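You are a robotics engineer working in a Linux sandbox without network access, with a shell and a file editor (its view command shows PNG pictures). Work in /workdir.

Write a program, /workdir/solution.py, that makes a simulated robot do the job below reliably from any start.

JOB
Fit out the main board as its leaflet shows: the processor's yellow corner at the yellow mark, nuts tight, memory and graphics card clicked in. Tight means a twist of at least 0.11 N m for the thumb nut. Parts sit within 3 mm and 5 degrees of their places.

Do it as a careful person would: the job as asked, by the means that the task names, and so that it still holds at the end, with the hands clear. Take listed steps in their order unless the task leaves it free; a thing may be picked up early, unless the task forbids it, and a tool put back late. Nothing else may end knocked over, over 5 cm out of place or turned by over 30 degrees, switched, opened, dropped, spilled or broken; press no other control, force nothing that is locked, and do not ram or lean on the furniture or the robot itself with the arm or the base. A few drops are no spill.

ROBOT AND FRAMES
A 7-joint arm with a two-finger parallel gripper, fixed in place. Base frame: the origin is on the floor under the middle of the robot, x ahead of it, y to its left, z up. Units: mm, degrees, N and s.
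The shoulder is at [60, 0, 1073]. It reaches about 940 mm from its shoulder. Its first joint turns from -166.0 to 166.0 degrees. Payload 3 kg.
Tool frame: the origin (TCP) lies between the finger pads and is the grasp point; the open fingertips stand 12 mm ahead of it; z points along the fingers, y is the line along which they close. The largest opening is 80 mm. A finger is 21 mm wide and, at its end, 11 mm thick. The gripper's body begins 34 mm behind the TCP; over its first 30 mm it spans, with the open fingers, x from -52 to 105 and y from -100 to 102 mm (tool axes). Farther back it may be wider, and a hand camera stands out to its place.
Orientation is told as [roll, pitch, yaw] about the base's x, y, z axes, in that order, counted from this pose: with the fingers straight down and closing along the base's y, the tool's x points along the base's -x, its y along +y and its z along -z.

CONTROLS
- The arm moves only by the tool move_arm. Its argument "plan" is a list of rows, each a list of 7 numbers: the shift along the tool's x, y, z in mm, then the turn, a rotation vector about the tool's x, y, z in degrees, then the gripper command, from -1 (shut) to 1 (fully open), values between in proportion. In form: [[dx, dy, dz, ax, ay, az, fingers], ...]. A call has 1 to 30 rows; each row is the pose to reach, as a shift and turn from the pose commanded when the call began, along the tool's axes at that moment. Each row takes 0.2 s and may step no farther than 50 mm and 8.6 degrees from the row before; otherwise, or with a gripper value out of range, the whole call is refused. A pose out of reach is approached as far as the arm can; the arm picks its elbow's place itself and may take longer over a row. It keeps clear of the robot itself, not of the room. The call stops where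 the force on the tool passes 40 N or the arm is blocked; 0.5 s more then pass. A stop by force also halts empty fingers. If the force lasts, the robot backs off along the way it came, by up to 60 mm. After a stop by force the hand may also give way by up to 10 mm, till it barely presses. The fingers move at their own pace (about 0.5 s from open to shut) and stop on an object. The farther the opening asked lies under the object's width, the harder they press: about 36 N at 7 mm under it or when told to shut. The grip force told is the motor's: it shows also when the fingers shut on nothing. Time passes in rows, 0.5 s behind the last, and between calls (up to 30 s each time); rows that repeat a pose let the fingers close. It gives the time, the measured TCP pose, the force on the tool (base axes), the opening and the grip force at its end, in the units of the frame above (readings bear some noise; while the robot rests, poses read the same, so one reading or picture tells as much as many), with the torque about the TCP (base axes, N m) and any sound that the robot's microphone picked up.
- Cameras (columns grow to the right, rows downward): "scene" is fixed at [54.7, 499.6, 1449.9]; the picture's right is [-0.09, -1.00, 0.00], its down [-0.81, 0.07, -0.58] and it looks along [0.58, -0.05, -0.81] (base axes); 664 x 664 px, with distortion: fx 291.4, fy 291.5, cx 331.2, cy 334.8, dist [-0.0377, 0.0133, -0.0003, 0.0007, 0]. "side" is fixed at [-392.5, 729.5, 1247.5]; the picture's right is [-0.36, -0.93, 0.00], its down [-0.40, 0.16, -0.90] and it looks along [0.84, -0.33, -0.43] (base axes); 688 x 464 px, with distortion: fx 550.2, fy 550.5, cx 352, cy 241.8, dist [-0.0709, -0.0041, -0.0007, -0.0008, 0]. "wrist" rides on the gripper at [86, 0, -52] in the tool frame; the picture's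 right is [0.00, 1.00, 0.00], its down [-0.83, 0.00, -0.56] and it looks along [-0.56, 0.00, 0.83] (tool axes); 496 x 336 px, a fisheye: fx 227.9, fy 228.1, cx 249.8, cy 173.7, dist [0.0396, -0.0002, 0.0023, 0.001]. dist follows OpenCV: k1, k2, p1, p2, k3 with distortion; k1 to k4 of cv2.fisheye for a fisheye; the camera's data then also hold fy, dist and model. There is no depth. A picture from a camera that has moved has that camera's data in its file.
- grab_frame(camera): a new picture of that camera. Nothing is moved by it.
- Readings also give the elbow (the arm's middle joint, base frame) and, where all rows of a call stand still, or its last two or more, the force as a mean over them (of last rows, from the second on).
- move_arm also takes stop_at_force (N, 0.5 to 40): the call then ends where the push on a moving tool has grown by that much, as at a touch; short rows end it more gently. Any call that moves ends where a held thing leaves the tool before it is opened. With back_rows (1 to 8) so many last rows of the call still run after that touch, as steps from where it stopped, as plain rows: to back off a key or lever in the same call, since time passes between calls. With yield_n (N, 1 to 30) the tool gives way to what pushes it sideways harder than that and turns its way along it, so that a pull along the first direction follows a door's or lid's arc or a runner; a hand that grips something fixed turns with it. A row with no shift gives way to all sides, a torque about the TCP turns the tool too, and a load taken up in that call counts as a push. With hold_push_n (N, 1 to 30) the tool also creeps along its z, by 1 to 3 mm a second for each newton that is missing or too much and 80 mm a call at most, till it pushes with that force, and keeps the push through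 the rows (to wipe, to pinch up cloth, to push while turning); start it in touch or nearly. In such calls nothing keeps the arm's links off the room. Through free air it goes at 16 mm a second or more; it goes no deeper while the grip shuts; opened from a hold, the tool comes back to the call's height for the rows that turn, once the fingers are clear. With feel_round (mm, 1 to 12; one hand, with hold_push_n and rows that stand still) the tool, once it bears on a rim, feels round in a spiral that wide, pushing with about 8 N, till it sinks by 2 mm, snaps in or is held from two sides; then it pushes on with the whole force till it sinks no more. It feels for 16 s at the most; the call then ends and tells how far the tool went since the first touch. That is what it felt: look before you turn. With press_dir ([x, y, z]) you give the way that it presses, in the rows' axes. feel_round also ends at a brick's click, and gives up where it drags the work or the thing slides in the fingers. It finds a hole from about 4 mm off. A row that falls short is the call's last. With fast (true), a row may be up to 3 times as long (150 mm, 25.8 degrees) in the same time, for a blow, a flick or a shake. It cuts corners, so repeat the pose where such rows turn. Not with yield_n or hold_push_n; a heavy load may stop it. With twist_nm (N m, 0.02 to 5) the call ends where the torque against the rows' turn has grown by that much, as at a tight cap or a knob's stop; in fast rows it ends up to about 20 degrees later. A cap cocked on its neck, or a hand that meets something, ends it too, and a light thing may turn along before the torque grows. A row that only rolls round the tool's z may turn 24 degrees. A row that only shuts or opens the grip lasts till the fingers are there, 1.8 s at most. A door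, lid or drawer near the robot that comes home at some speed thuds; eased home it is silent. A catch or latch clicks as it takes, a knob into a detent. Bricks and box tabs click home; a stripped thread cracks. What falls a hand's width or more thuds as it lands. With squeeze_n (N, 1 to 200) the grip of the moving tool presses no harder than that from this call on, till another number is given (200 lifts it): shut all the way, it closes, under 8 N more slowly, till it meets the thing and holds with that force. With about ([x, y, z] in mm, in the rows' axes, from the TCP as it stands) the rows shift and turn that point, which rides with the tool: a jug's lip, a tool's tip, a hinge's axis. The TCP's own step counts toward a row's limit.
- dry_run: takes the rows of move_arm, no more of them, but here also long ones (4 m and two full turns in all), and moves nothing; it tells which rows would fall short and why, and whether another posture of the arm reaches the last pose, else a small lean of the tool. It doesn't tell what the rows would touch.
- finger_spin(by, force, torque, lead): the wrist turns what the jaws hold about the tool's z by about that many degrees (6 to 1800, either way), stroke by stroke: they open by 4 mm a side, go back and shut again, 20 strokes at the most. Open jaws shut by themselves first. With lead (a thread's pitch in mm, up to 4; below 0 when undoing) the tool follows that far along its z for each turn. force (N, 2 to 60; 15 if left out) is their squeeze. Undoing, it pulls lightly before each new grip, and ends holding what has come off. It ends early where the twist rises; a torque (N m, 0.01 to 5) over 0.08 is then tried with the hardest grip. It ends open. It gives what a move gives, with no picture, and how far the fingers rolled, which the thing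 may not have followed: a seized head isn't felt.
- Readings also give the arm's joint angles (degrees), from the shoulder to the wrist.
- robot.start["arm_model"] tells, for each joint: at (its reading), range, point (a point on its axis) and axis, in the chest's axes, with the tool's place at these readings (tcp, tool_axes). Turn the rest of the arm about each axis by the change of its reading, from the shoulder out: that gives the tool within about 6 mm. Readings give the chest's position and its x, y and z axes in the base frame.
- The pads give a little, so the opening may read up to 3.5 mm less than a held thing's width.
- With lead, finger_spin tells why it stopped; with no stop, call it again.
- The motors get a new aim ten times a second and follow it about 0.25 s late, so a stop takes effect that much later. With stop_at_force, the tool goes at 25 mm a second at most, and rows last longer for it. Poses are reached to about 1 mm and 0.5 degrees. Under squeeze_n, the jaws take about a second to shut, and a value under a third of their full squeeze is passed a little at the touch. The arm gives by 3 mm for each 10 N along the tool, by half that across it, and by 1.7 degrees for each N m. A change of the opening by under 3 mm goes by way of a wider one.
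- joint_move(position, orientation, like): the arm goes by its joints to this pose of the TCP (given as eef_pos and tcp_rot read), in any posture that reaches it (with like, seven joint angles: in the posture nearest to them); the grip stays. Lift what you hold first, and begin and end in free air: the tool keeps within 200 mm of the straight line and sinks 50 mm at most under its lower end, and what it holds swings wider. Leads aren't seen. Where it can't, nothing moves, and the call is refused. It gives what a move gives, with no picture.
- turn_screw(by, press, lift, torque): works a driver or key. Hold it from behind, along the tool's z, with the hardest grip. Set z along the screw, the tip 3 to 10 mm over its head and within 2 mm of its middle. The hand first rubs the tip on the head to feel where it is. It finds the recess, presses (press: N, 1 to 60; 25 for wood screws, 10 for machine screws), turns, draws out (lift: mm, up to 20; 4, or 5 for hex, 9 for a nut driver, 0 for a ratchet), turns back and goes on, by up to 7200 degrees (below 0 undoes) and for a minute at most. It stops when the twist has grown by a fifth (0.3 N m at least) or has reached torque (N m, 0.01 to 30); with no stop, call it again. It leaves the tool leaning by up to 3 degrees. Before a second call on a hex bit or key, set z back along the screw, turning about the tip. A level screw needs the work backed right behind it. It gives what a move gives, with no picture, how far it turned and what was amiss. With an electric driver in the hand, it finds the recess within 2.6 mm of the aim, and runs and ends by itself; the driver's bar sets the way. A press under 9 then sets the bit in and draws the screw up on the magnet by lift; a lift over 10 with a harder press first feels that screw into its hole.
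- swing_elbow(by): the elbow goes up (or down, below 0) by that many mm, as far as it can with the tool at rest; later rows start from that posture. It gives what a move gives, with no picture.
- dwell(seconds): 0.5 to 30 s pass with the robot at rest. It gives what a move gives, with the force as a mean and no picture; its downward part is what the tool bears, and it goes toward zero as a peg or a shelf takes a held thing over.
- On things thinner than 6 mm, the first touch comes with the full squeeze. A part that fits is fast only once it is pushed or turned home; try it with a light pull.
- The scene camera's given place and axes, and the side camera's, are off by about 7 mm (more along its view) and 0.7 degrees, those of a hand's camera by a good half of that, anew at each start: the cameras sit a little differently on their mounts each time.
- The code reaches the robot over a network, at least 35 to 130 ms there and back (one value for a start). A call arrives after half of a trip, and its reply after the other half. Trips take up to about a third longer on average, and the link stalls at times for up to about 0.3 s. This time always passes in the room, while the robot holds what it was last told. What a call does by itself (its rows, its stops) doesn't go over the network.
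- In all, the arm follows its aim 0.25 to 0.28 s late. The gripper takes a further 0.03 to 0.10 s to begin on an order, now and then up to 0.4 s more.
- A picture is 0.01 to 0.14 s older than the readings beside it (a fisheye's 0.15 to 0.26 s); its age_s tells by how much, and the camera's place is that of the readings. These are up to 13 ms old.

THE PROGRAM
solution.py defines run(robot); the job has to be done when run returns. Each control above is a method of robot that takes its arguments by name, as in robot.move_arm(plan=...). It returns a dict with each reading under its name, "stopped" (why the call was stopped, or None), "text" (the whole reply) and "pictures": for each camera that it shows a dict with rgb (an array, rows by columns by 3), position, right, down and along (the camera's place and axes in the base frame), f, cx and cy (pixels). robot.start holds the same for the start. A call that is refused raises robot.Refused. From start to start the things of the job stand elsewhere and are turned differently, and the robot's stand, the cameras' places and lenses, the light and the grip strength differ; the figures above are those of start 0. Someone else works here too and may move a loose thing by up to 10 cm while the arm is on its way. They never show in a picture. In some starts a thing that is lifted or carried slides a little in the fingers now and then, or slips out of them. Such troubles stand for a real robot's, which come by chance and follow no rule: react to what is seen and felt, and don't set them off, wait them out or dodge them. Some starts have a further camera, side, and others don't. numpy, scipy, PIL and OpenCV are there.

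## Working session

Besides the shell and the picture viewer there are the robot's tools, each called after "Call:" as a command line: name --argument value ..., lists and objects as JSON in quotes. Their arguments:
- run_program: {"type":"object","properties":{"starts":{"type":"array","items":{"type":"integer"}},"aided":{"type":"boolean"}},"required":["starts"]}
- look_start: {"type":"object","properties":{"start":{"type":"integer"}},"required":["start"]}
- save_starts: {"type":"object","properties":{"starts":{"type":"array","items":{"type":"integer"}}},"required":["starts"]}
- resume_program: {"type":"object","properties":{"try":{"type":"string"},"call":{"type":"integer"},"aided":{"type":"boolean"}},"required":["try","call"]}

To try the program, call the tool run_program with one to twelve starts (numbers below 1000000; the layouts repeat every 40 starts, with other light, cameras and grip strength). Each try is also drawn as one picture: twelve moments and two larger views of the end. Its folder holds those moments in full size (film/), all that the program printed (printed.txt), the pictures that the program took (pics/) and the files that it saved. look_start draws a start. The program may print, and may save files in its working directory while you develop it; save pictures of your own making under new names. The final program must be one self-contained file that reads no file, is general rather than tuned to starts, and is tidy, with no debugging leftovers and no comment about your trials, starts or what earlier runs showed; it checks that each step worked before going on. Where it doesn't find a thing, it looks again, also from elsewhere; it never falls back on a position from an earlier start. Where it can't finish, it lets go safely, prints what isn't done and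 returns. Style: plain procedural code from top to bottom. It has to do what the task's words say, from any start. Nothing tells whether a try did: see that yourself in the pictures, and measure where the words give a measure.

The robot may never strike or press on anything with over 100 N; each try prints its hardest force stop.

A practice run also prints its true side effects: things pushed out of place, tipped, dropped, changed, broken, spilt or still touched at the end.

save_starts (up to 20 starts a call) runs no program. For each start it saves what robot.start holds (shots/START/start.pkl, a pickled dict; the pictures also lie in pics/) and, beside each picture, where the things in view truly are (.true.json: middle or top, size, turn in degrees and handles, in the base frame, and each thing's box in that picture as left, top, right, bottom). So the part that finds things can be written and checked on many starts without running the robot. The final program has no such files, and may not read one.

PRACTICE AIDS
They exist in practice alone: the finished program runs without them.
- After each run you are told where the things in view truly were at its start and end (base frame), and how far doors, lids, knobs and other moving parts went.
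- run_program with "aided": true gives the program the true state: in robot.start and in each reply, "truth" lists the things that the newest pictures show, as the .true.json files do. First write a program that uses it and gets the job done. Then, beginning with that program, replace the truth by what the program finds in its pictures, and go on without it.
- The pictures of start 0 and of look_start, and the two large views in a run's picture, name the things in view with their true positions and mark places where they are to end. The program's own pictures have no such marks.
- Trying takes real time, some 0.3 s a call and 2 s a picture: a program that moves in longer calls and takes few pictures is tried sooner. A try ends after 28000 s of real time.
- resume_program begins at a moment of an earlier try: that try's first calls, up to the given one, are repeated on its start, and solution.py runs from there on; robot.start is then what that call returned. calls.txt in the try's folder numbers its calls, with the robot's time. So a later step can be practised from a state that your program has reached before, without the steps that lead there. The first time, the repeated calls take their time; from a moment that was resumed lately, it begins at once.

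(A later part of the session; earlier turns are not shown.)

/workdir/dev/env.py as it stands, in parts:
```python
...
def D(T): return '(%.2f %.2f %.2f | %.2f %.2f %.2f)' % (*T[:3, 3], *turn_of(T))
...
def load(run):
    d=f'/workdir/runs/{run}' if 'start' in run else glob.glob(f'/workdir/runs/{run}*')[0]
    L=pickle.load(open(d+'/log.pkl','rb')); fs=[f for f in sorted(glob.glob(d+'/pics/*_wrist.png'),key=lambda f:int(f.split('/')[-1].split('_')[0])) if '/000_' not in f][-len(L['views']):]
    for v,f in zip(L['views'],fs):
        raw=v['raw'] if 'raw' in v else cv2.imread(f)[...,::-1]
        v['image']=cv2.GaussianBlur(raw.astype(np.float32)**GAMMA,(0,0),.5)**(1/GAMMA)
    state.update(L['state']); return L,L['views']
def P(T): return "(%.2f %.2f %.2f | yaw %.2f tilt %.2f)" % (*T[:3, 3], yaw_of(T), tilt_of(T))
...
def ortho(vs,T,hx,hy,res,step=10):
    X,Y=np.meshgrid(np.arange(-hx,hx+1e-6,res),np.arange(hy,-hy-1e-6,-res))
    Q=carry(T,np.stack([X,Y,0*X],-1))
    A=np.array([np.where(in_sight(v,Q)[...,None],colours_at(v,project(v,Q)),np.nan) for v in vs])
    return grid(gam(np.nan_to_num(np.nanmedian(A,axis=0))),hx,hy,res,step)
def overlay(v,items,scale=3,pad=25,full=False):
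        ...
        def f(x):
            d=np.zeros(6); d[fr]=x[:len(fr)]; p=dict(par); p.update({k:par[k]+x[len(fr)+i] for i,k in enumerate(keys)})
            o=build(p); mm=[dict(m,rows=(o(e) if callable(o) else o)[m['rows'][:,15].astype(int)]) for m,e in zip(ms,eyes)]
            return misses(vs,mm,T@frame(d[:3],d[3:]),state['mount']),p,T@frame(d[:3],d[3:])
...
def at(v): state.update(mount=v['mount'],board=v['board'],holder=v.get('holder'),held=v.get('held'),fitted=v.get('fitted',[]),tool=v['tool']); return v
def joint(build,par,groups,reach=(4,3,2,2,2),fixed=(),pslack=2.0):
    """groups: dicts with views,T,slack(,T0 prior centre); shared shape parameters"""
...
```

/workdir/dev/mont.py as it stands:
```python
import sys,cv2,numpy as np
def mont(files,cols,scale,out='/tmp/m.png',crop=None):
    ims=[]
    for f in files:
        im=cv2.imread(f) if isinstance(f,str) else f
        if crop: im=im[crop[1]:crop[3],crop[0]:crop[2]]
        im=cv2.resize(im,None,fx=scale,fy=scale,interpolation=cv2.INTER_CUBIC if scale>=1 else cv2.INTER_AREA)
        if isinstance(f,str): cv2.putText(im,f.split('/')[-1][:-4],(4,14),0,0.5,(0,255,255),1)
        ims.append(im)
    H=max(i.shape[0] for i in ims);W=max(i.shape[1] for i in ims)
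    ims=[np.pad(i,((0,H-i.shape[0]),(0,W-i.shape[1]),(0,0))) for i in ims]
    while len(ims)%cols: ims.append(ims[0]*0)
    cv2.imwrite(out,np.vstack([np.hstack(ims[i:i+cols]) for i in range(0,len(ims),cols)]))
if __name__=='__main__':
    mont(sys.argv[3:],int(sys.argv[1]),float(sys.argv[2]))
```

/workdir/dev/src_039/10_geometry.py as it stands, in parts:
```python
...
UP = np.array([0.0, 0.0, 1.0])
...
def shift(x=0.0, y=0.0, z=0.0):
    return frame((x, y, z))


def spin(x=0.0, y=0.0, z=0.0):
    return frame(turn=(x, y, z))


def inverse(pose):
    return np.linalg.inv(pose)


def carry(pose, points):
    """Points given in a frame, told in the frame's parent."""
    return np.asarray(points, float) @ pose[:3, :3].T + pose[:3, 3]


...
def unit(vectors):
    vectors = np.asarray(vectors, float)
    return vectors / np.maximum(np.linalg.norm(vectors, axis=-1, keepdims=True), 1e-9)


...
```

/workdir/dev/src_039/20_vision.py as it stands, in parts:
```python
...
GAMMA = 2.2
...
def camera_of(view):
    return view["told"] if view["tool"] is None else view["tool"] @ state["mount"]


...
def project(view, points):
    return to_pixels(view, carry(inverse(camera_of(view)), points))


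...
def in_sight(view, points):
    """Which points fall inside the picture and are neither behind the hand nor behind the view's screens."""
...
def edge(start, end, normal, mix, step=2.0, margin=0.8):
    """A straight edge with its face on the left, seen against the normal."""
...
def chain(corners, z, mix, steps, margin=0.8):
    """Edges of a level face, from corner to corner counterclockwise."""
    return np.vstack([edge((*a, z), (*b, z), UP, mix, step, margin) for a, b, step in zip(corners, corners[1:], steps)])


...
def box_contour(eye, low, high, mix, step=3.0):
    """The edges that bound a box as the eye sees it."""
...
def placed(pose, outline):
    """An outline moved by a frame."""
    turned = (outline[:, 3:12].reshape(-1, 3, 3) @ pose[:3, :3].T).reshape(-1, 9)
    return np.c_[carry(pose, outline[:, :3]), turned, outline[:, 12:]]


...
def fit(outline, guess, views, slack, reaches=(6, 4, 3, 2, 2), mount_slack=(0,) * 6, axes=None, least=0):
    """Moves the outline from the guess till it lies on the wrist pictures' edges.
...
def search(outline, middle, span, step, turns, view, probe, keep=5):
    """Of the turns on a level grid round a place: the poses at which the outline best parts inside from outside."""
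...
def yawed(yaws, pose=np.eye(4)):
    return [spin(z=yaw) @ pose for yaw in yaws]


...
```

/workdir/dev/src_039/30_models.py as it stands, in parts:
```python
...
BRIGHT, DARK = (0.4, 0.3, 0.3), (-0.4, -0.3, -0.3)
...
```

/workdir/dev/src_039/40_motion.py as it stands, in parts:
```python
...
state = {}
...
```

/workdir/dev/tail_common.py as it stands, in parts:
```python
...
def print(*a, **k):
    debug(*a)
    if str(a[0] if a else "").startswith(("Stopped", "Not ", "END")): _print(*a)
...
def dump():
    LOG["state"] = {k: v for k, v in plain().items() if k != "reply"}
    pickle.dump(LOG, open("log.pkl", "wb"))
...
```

View /tmp/m.png

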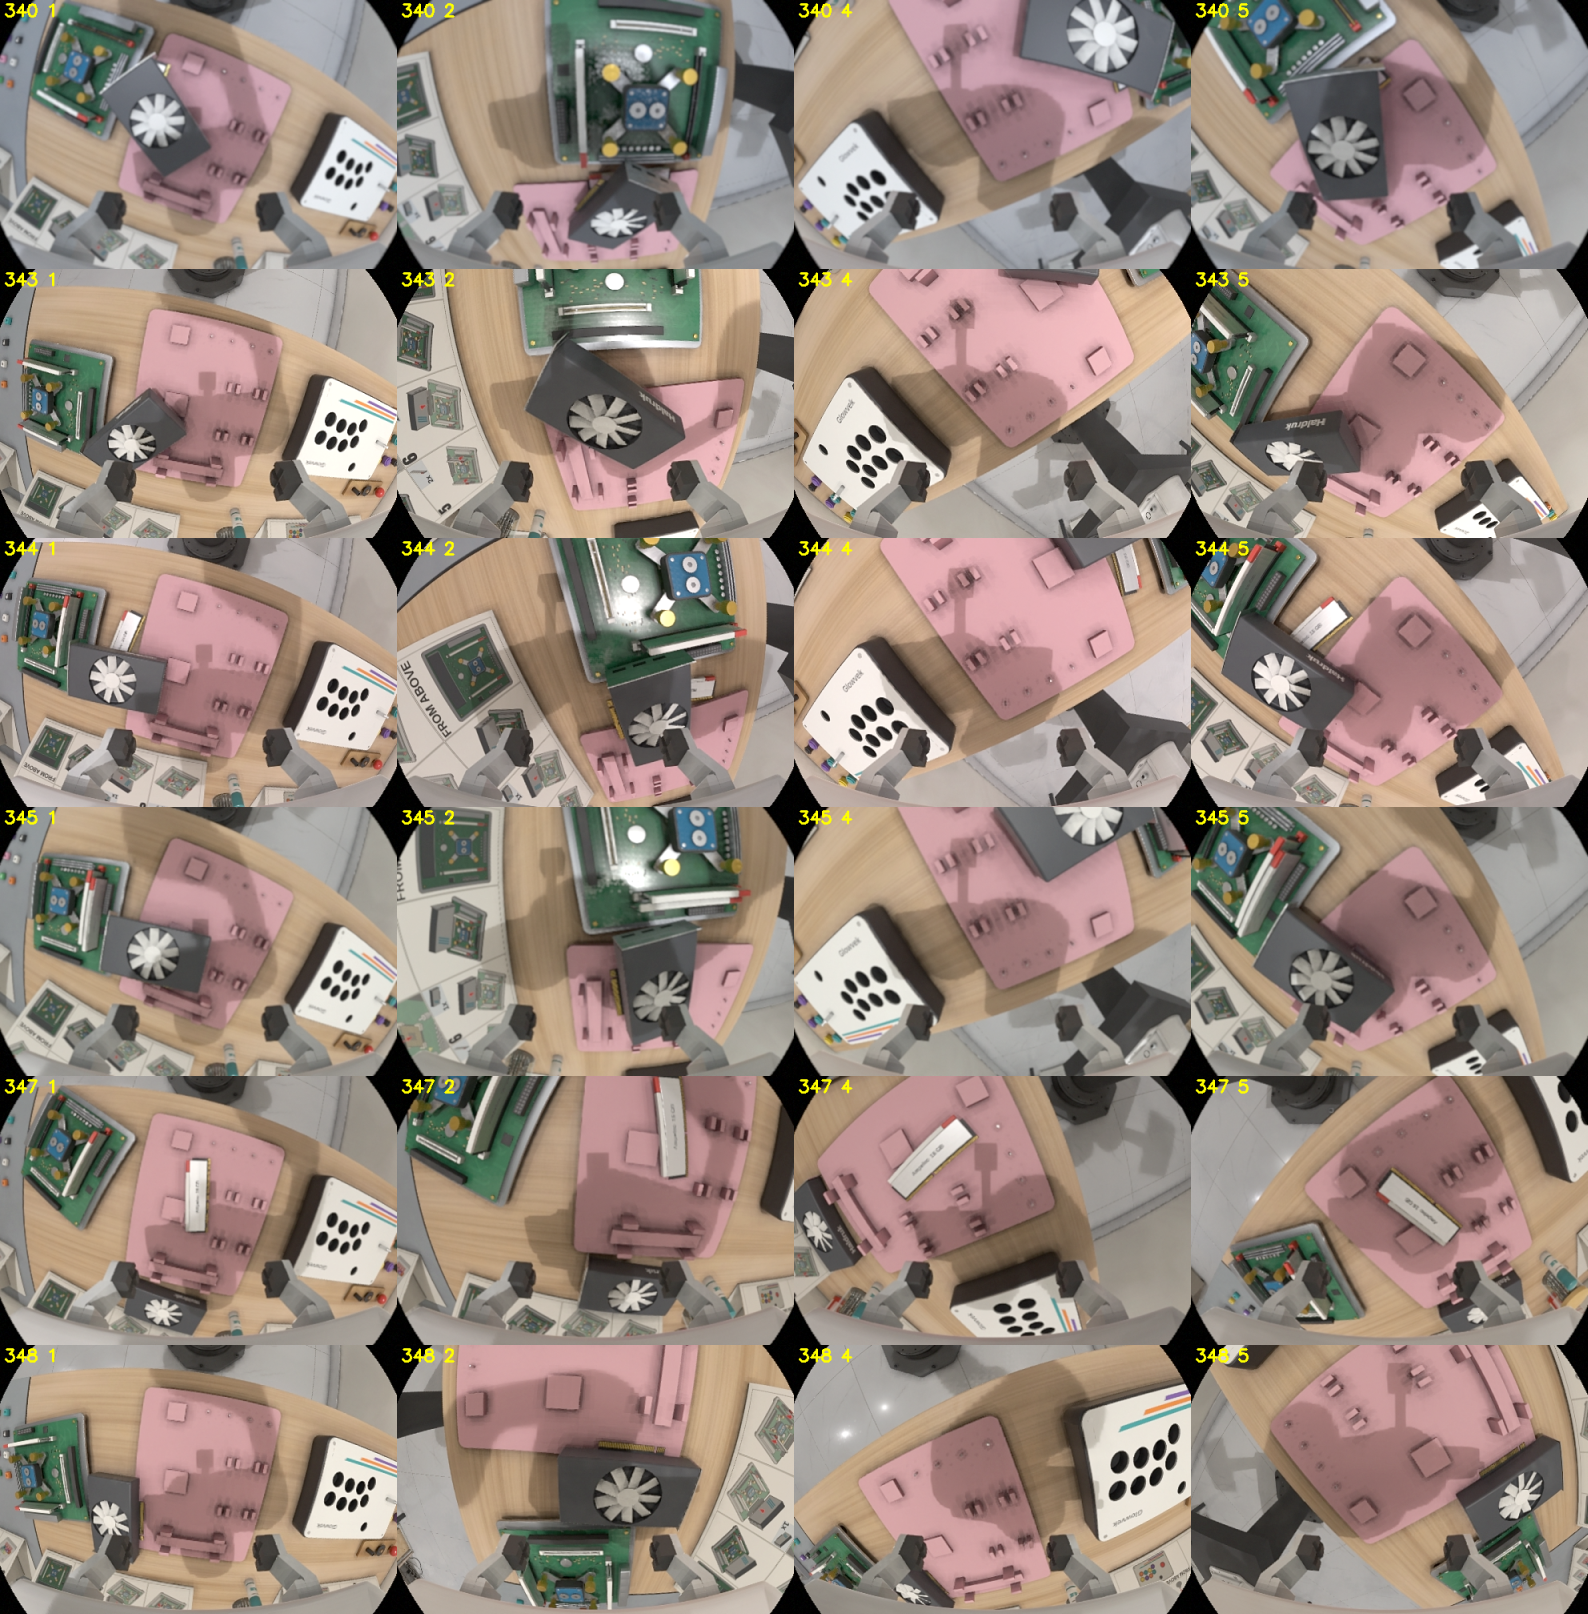

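```bash
cd /workdir; cat > /tmp/f0.py <<'EOF'
exec(open('/workdir/dev/env.py').read())
F=pickle.load(open('/tmp/fan.pkl','rb'))
def get(r):
    vs,st=F[r]
    for v in vs:
        if v.get('image') is None: v['image']=cv2.GaussianBlur(v['raw'].astype(np.float32)**GAMMA,(0,0),.5)**(1/GAMMA)
    at(vs[1]); state['held']=None
    return vs
def ray(v,u,z):
    from scipy.optimize import least_squares
    x=least_squares(lambda x: project(v,np.array([[x[0],x[1],z]]))[0]-u,carry(camera_of(v),(0,0,250))[:2]).x
    return np.r_[x,z]
EOF
cat > /tmp/f2.py <<'EOF'
exec(open('/tmp/f0.py').read())
def dark(eye): return box_contour(eye,(-85,-18.5,-45),(85,18.5,50),DARK,6)
res={}
ims=[]
for r,u in ((345,(153/.8,(953-807)/.8)),(344,(113/.8,(677-538)/.8)),(340,(156/.8,121/.8))):
    vs=get(r); p=ray(vs[1],np.array(u),805)
    turns=[t for a in (-15,0,15) for b in (-12,0,12) for t in yawed(range(0,360,5),spin(x=90+b)@spin(z=a)@shift(10,-18.5,0))]
    gs=search(dark,p,12,6,turns,vs[1],2.5,8)
    use=[v for v in vs[:16] if in_sight(v,p[None]).all()]
    found=sorted([fit(dark,g,use,(8,8,8,12,12,8),(12,9,7,5,3,2,2)) for g in gs],key=lambda f:-f[1])
    for T,s in found[:4]: print(r,len(use),P(T),D(inverse(state['holder'])@T),round(s,2))
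    T=found[0][0]; res[r]=T
    ims+= [overlay(v,[(dark,T)],2) for v in use[:4]]
pickle.dump(res,open('/tmp/fanpose.pkl','wb'))
mont(ims,4,0.9)
EOF
timeout 400 python3 /tmp/f2.py
```

```text
345 8 (366.43 555.34 782.40 | yaw 137.18 tilt 100.00) (69.34 36.54 33.44 | 99.83 7.76 8.56) 0.54
345 8 (363.63 551.30 781.53 | yaw 137.14 tilt 80.02) (70.21 31.71 32.57 | 11.36 -110.97 -132.50) 0.53
345 8 (363.62 551.30 781.54 | yaw 137.19 tilt 79.98) (70.22 31.70 32.57 | 11.35 -110.92 -132.54) 0.53
345 8 (366.24 555.12 782.51 | yaw 137.73 tilt 100.92) (69.36 36.25 33.55 | 100.75 7.87 8.59) 0.53
344 9 (472.97 434.33 776.76 | yaw 48.99 tilt 90.13) (148.14 37.21 27.86 | 90.15 -3.28 7.46) 0.54
344 9 (472.96 434.33 776.76 | yaw 48.99 tilt 90.13) (148.14 37.20 27.86 | 90.15 -3.29 7.46) 0.54
344 9 (472.95 434.31 776.76 | yaw 49.72 tilt 90.21) (148.14 37.18 27.86 | 90.24 -3.28 7.46) 0.54
344 9 (469.61 430.61 776.74 | yaw 49.22 tilt 89.85) (148.37 32.20 27.85 | -10.37 124.63 125.32) 0.54
340 11 (376.27 538.12 781.16 | yaw 37.86 tilt 85.61) (78.37 -19.75 32.20 | 25.79 101.51 104.93) 0.59
340 11 (376.27 538.13 781.16 | yaw 37.95 tilt 85.59) (78.37 -19.75 32.20 | 25.77 101.49 104.94) 0.59
340 11 (376.27 538.13 781.16 | yaw 37.80 tilt 85.62) (78.37 -19.75 32.19 | 25.78 101.52 104.92) 0.59
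340 11 (381.20 538.83 781.54 | yaw 37.83 tilt 94.38) (81.31 -15.73 32.58 | 88.31 -35.47 -21.70) 0.59
```

View /tmp/m.png

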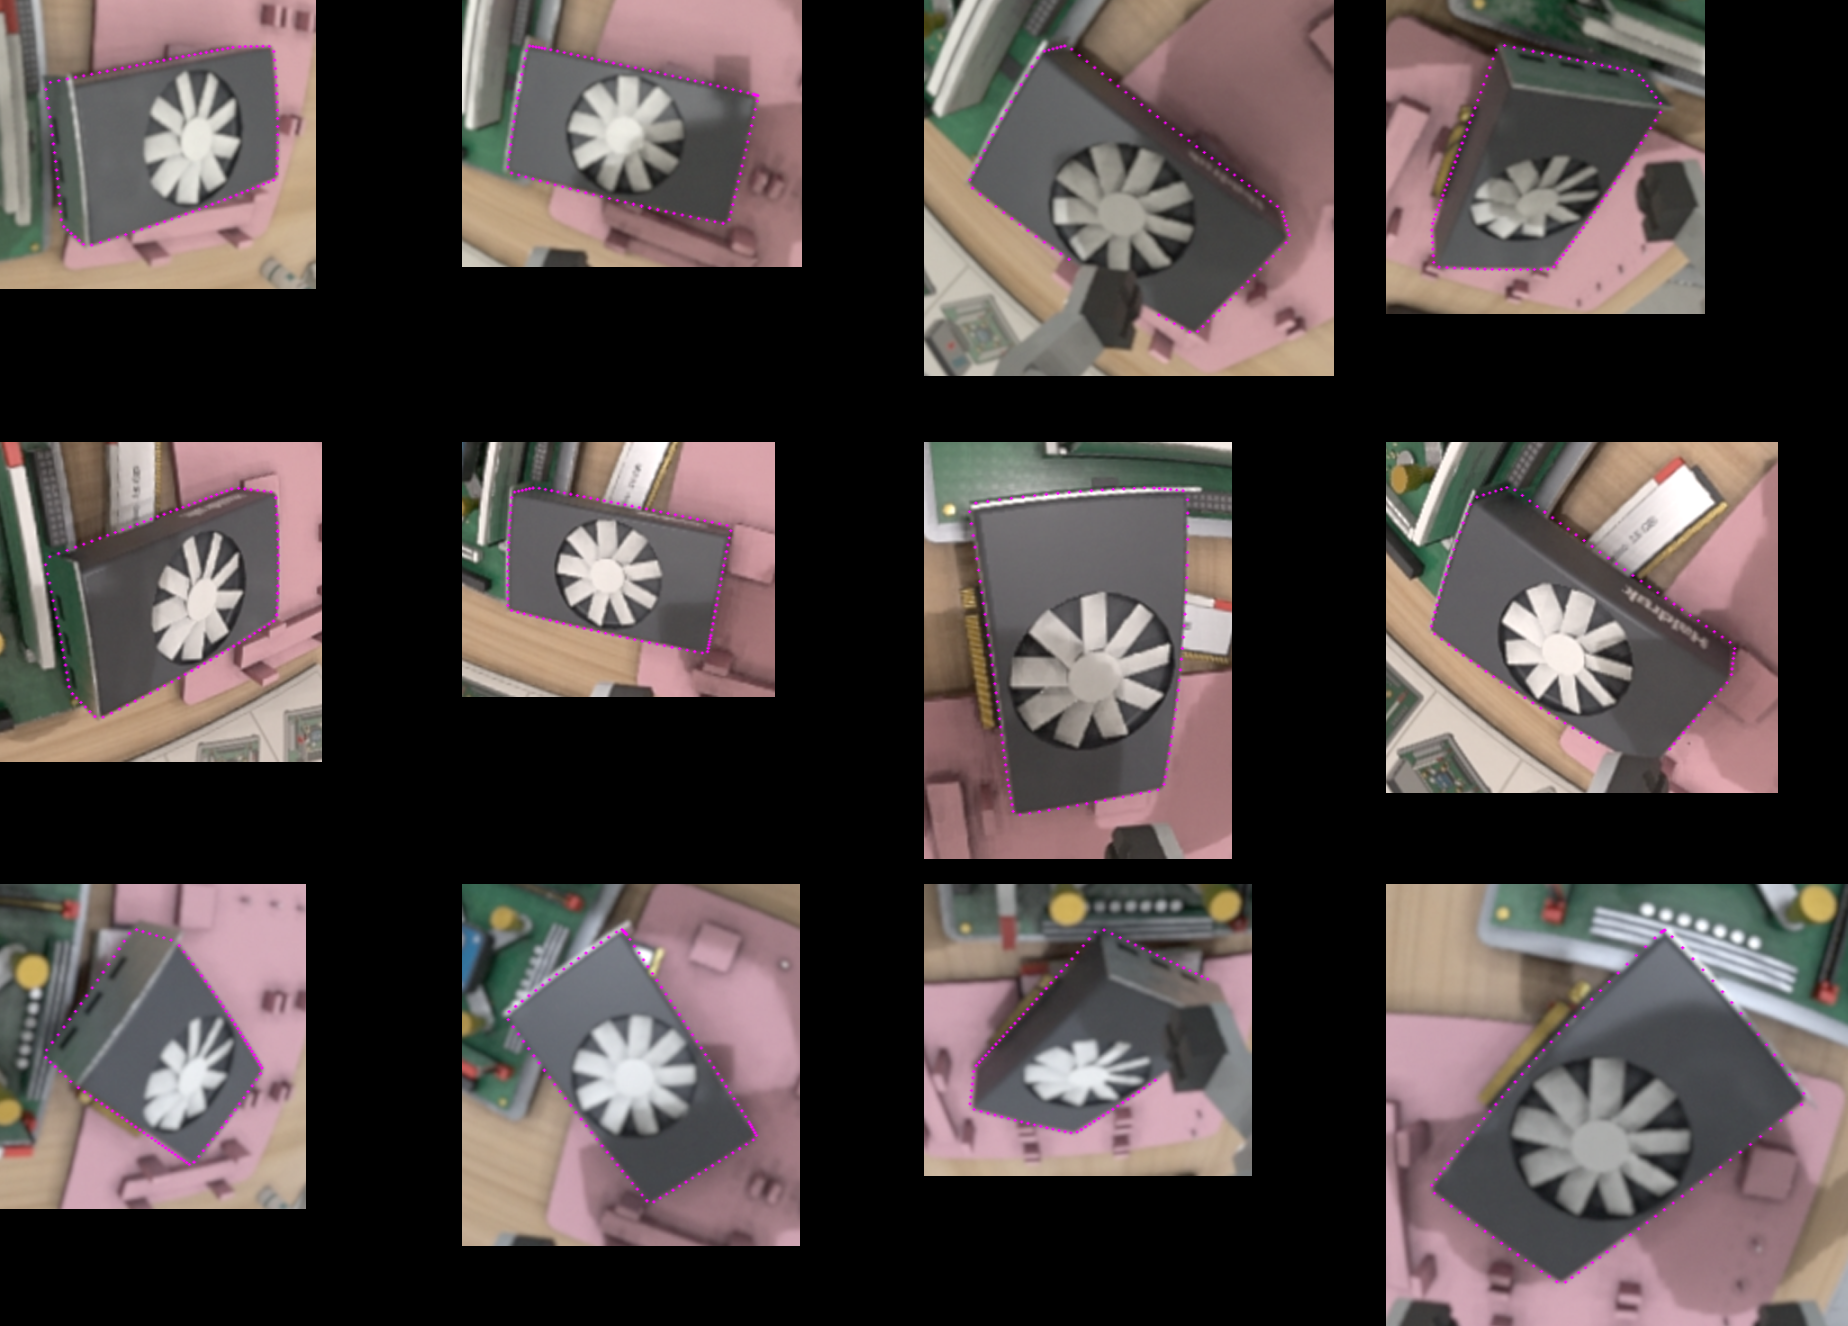

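```bash
cd /workdir; cat > /tmp/f3.py <<'EOF'
exec(open('/tmp/f0.py').read())
res=pickle.load(open('/tmp/fanpose.pkl','rb'))
def dark(eye): return box_contour(eye,(-85,-18.5,-45),(85,18.5,50),DARK,6)
ims=[]
for r in (344,345,340):
    vs=get(r); T=res[r]
    if r==340: T=T@shift(z=2.5)@spin(y=180)@shift(z=-2.5); res[r]=T
    use=[v for v in vs[:30] if in_sight(v,carry(T,[(0,18,0),(-50,18,0),(50,18,0)])).all() and unit(carry(inverse(T),camera_of(v)[:3,3]))[1]>0.7]
    print(r,len(use),D(inverse(state['holder'])@T))
    ims.append(ortho(use,T@shift(y=18.5)@spin(x=-90),95,65,0.2))
pickle.dump(res,open('/tmp/fanpose2.pkl','wb'))
mont(ims,2,1)
EOF
timeout 400 python3 /tmp/f3.py
```

```text
344 14 (148.14 37.21 27.86 | 90.15 -3.28 7.46)
345 10 (69.34 36.54 33.44 | 99.83 7.76 8.56)
340 13 (81.31 -15.73 32.58 | 88.31 -35.48 -21.70)
```

View /tmp/m.png

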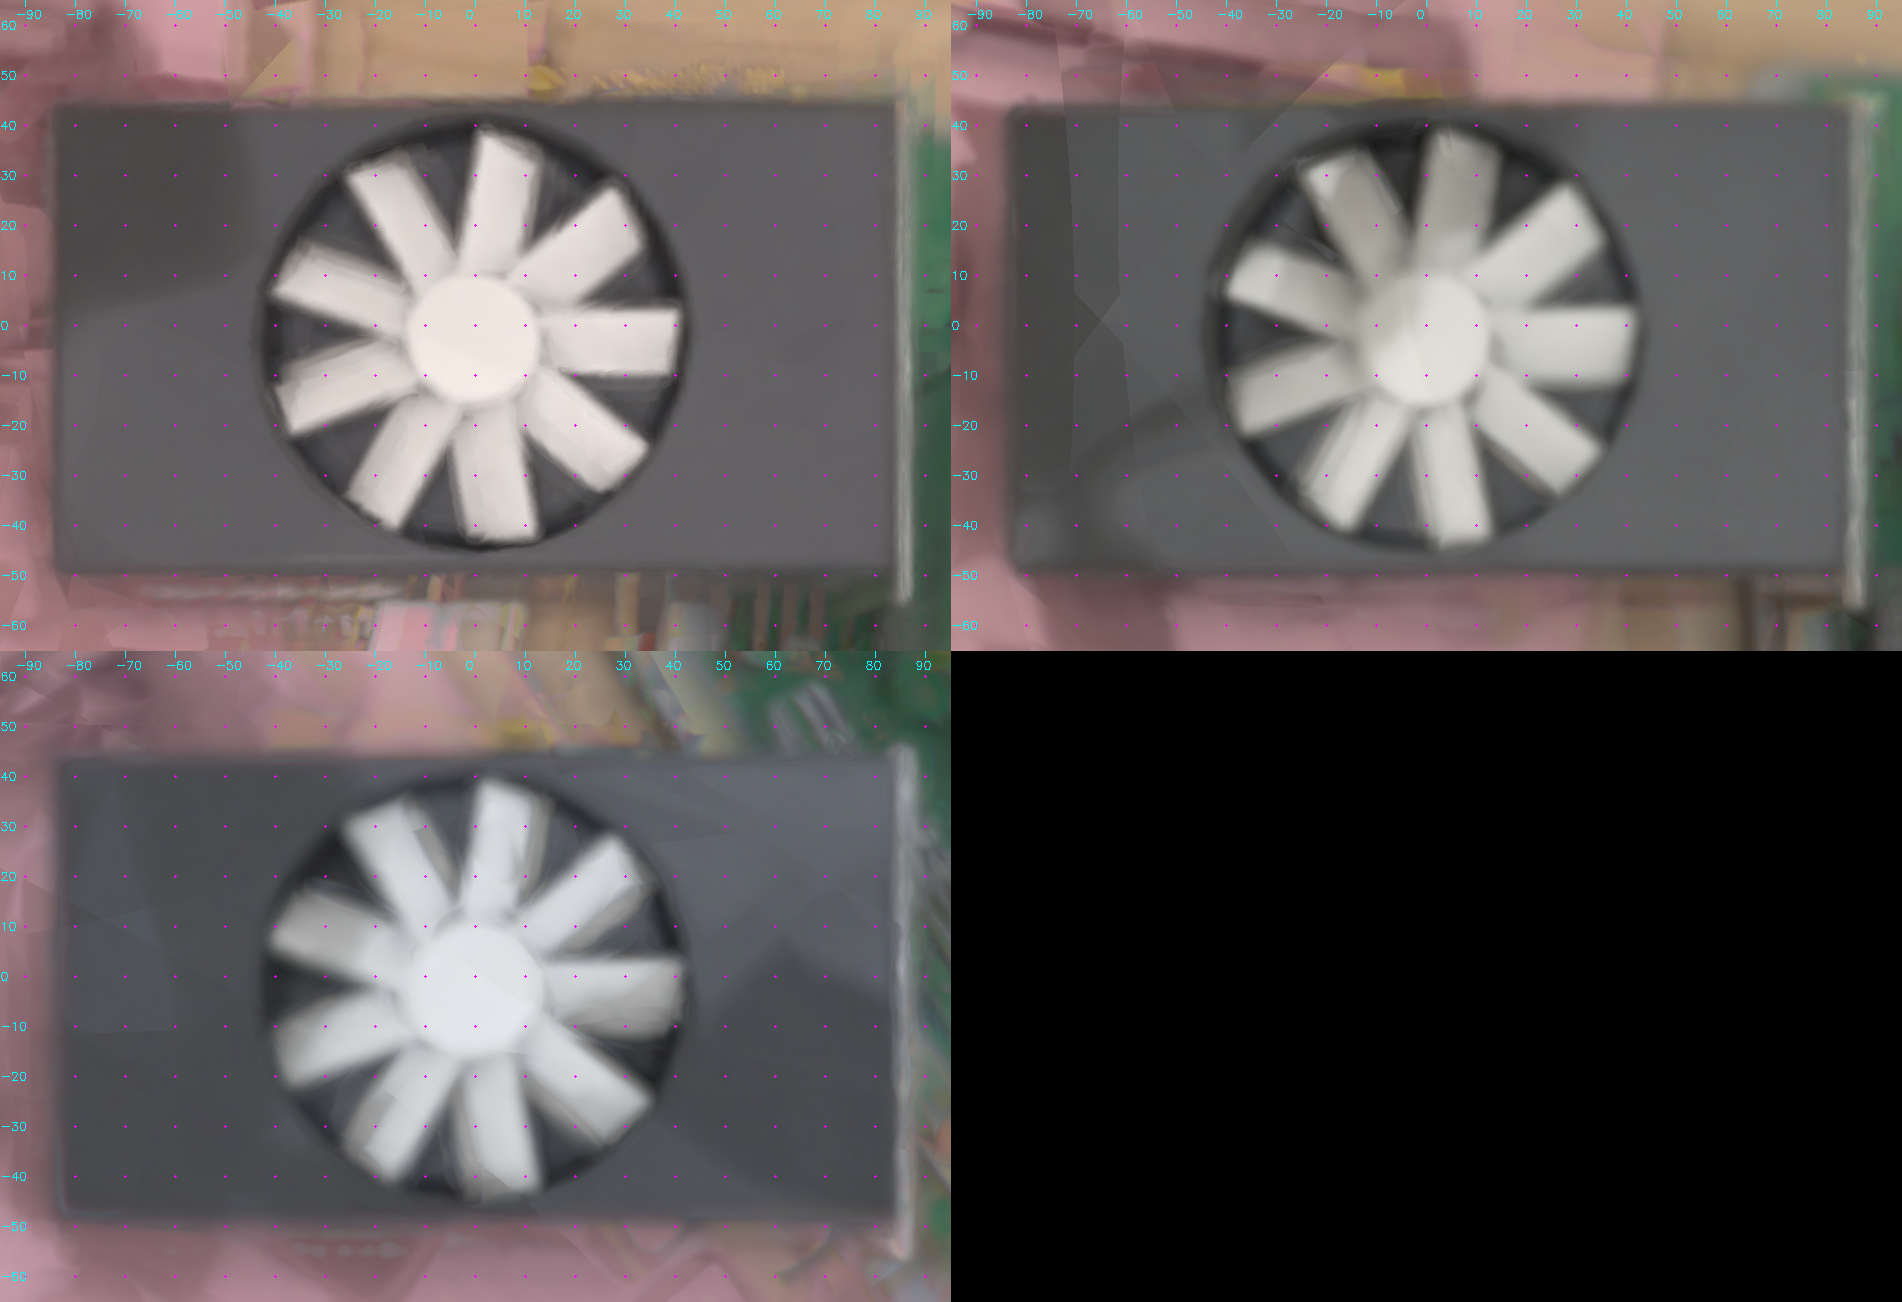

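```bash
cd /workdir; sed -n 71,97p src/20_vision.py; cat > /tmp/f4.py <<'EOF'
exec(open('/tmp/f0.py').read())
res=pickle.load(open('/tmp/fanpose2.pkl','rb'))
old=card_outline
def build(p):
    def o(eye):
        blade=np.vstack([edge((26,-p['w1'],p['h1']),(39,-p['w1'],p['h1']),UP,BRIGHT,5),edge((p['r'],-4,p['h3']),(p['r'],5,p['h3']),UP,BRIGHT,4),edge((40,p['w2'],p['h2']),(24,p['w2'],p['h2']),UP,BRIGHT,5)])
        fan=np.vstack([placed(shift(p['x'],18.4,p['z'])@spin(x=-90)@spin(z=a),blade) for a in range(0,360,40)])
        rim=placed(shift(0,0,0)@spin(x=-90),chain([(80,p['zb']),(-p['xl'],p['zb']),(-p['xl'],-p['zt']),(80,-p['zt'])],15.35,DARK,(6.5,6,6.5)))
        rim[:,9:12]=unit(eye-rim[:,:3]); inward=rim[:,6:9].copy()
        rim[:,6:9]=unit(np.cross(rim[:,9:12],rim[:,3:6])); rim[:,:3]-=3*rim[:,6:9]
        strip=placed(spin(x=-90),np.vstack([edge((p['b'],44,18.2),(p['b'],-56,18.2),UP,BRIGHT,6)]))
        return np.vstack([old(eye),fan,rim[rim[:,7]<0.05],strip])
    return o
groups=[]
for r in (344,345,340):
    vs=get(r); T=res[r]@shift(1.2)
    use=[v for v in vs[:30] if in_sight(v,carry(T,[(0,18,0),(-50,18,0),(50,18,0)])).all() and unit(carry(inverse(T),camera_of(v)[:3,3]))[1]>0.45][:12]
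    groups.append(dict(views=use,T=T,slack=(3,3,3,3,3,3)))
par=dict(w1=6.5,h1=-1,r=41.3,h3=0,w2=6.5,h2=1,x=-1.5,z=2.6,zb=41.9,xl=81,zt=46.8,b=83.25)
par=joint(build,par,groups,fixed=('zt','b'))
for g in groups: print(P(g['T']),g['share'],g['acc'])
ims=[]
for g in groups:
    state['mount']=g['views'][0]['mount']; ims+=[overlay(v,[(build(par),g['T'])],3) for v in g['views'][:3]]
mont(ims,3,0.9)
EOF
timeout 400 python3 /tmp/f4.py
```

```text
def finger_boxes(width, margin=0.0):
    """The fingers in the tool frame, at this opening."""
    boxes = []
    for inner, outer, top, tip in ((0, 12, -11, 12), (4, 20, -22, -8), (10, 27, -36, -18)):
        for side in (-1, 1):
            low, high = sorted((side * (width / 2 + inner), side * (width / 2 + outer)))
            boxes.append((np.array([-10.5, low, top]) - margin, np.array([10.5, high, tip]) + margin))
    return boxes


def in_sight(view, points):
    """Which points fall inside the picture and are neither behind the hand nor behind the view's screens."""
    camera = camera_of(view)
    local = carry(inverse(camera), points)
    pixels = to_pixels(view, local)
    size = np.array(view["image"].shape[1::-1])
    seen = (local[..., 2] > 5) & (pixels > 3).all(-1) & (pixels < size - 4).all(-1)
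    if view["tool"] is not None:
        to_tool = inverse(view["tool"])
        seen &= np.linalg.norm(pixels - view["middle"], axis=-1) < 0.49 * size[0]
        boxes = finger_boxes(view["width"], 1.5) + [((-26, -102, -105), (26, 102, -32))]
        seen &= ~hidden_by(carry(to_tool, camera[:3, 3]), carry(to_tool, points), boxes)
    for pose, boxes in view.get("screens", ()):
        seen &= ~hidden_by(carry(inverse(pose), camera[:3, 3]), carry(inverse(pose), points), boxes)
    return seen


w1=7.51(0.03) h1=-6.09(0.08) r=40.52(0.03) h3=-2.70(0.09) w2=5.32(0.03) h2=-1.35(0.07) x=-1.24(0.04) z=2.30(0.04) zb=42.37(0.06) xl=83.24(0.07)
(473.50 433.40 778.77 | yaw 47.31 tilt 89.91) 0.6570297664566593 [ 0.06  1.88  0.33 -0.2   0.17  0.1 ]
(367.31 554.04 784.57 | yaw 136.02 tilt 100.85) 0.6704052788978103 [0.31 2.2  0.18 0.85 0.13 0.34]
(380.91 538.03 783.43 | yaw 39.62 tilt 94.73) 0.6794489438456657 [-0.2   1.79  0.26  0.35  0.01  0.05]
```

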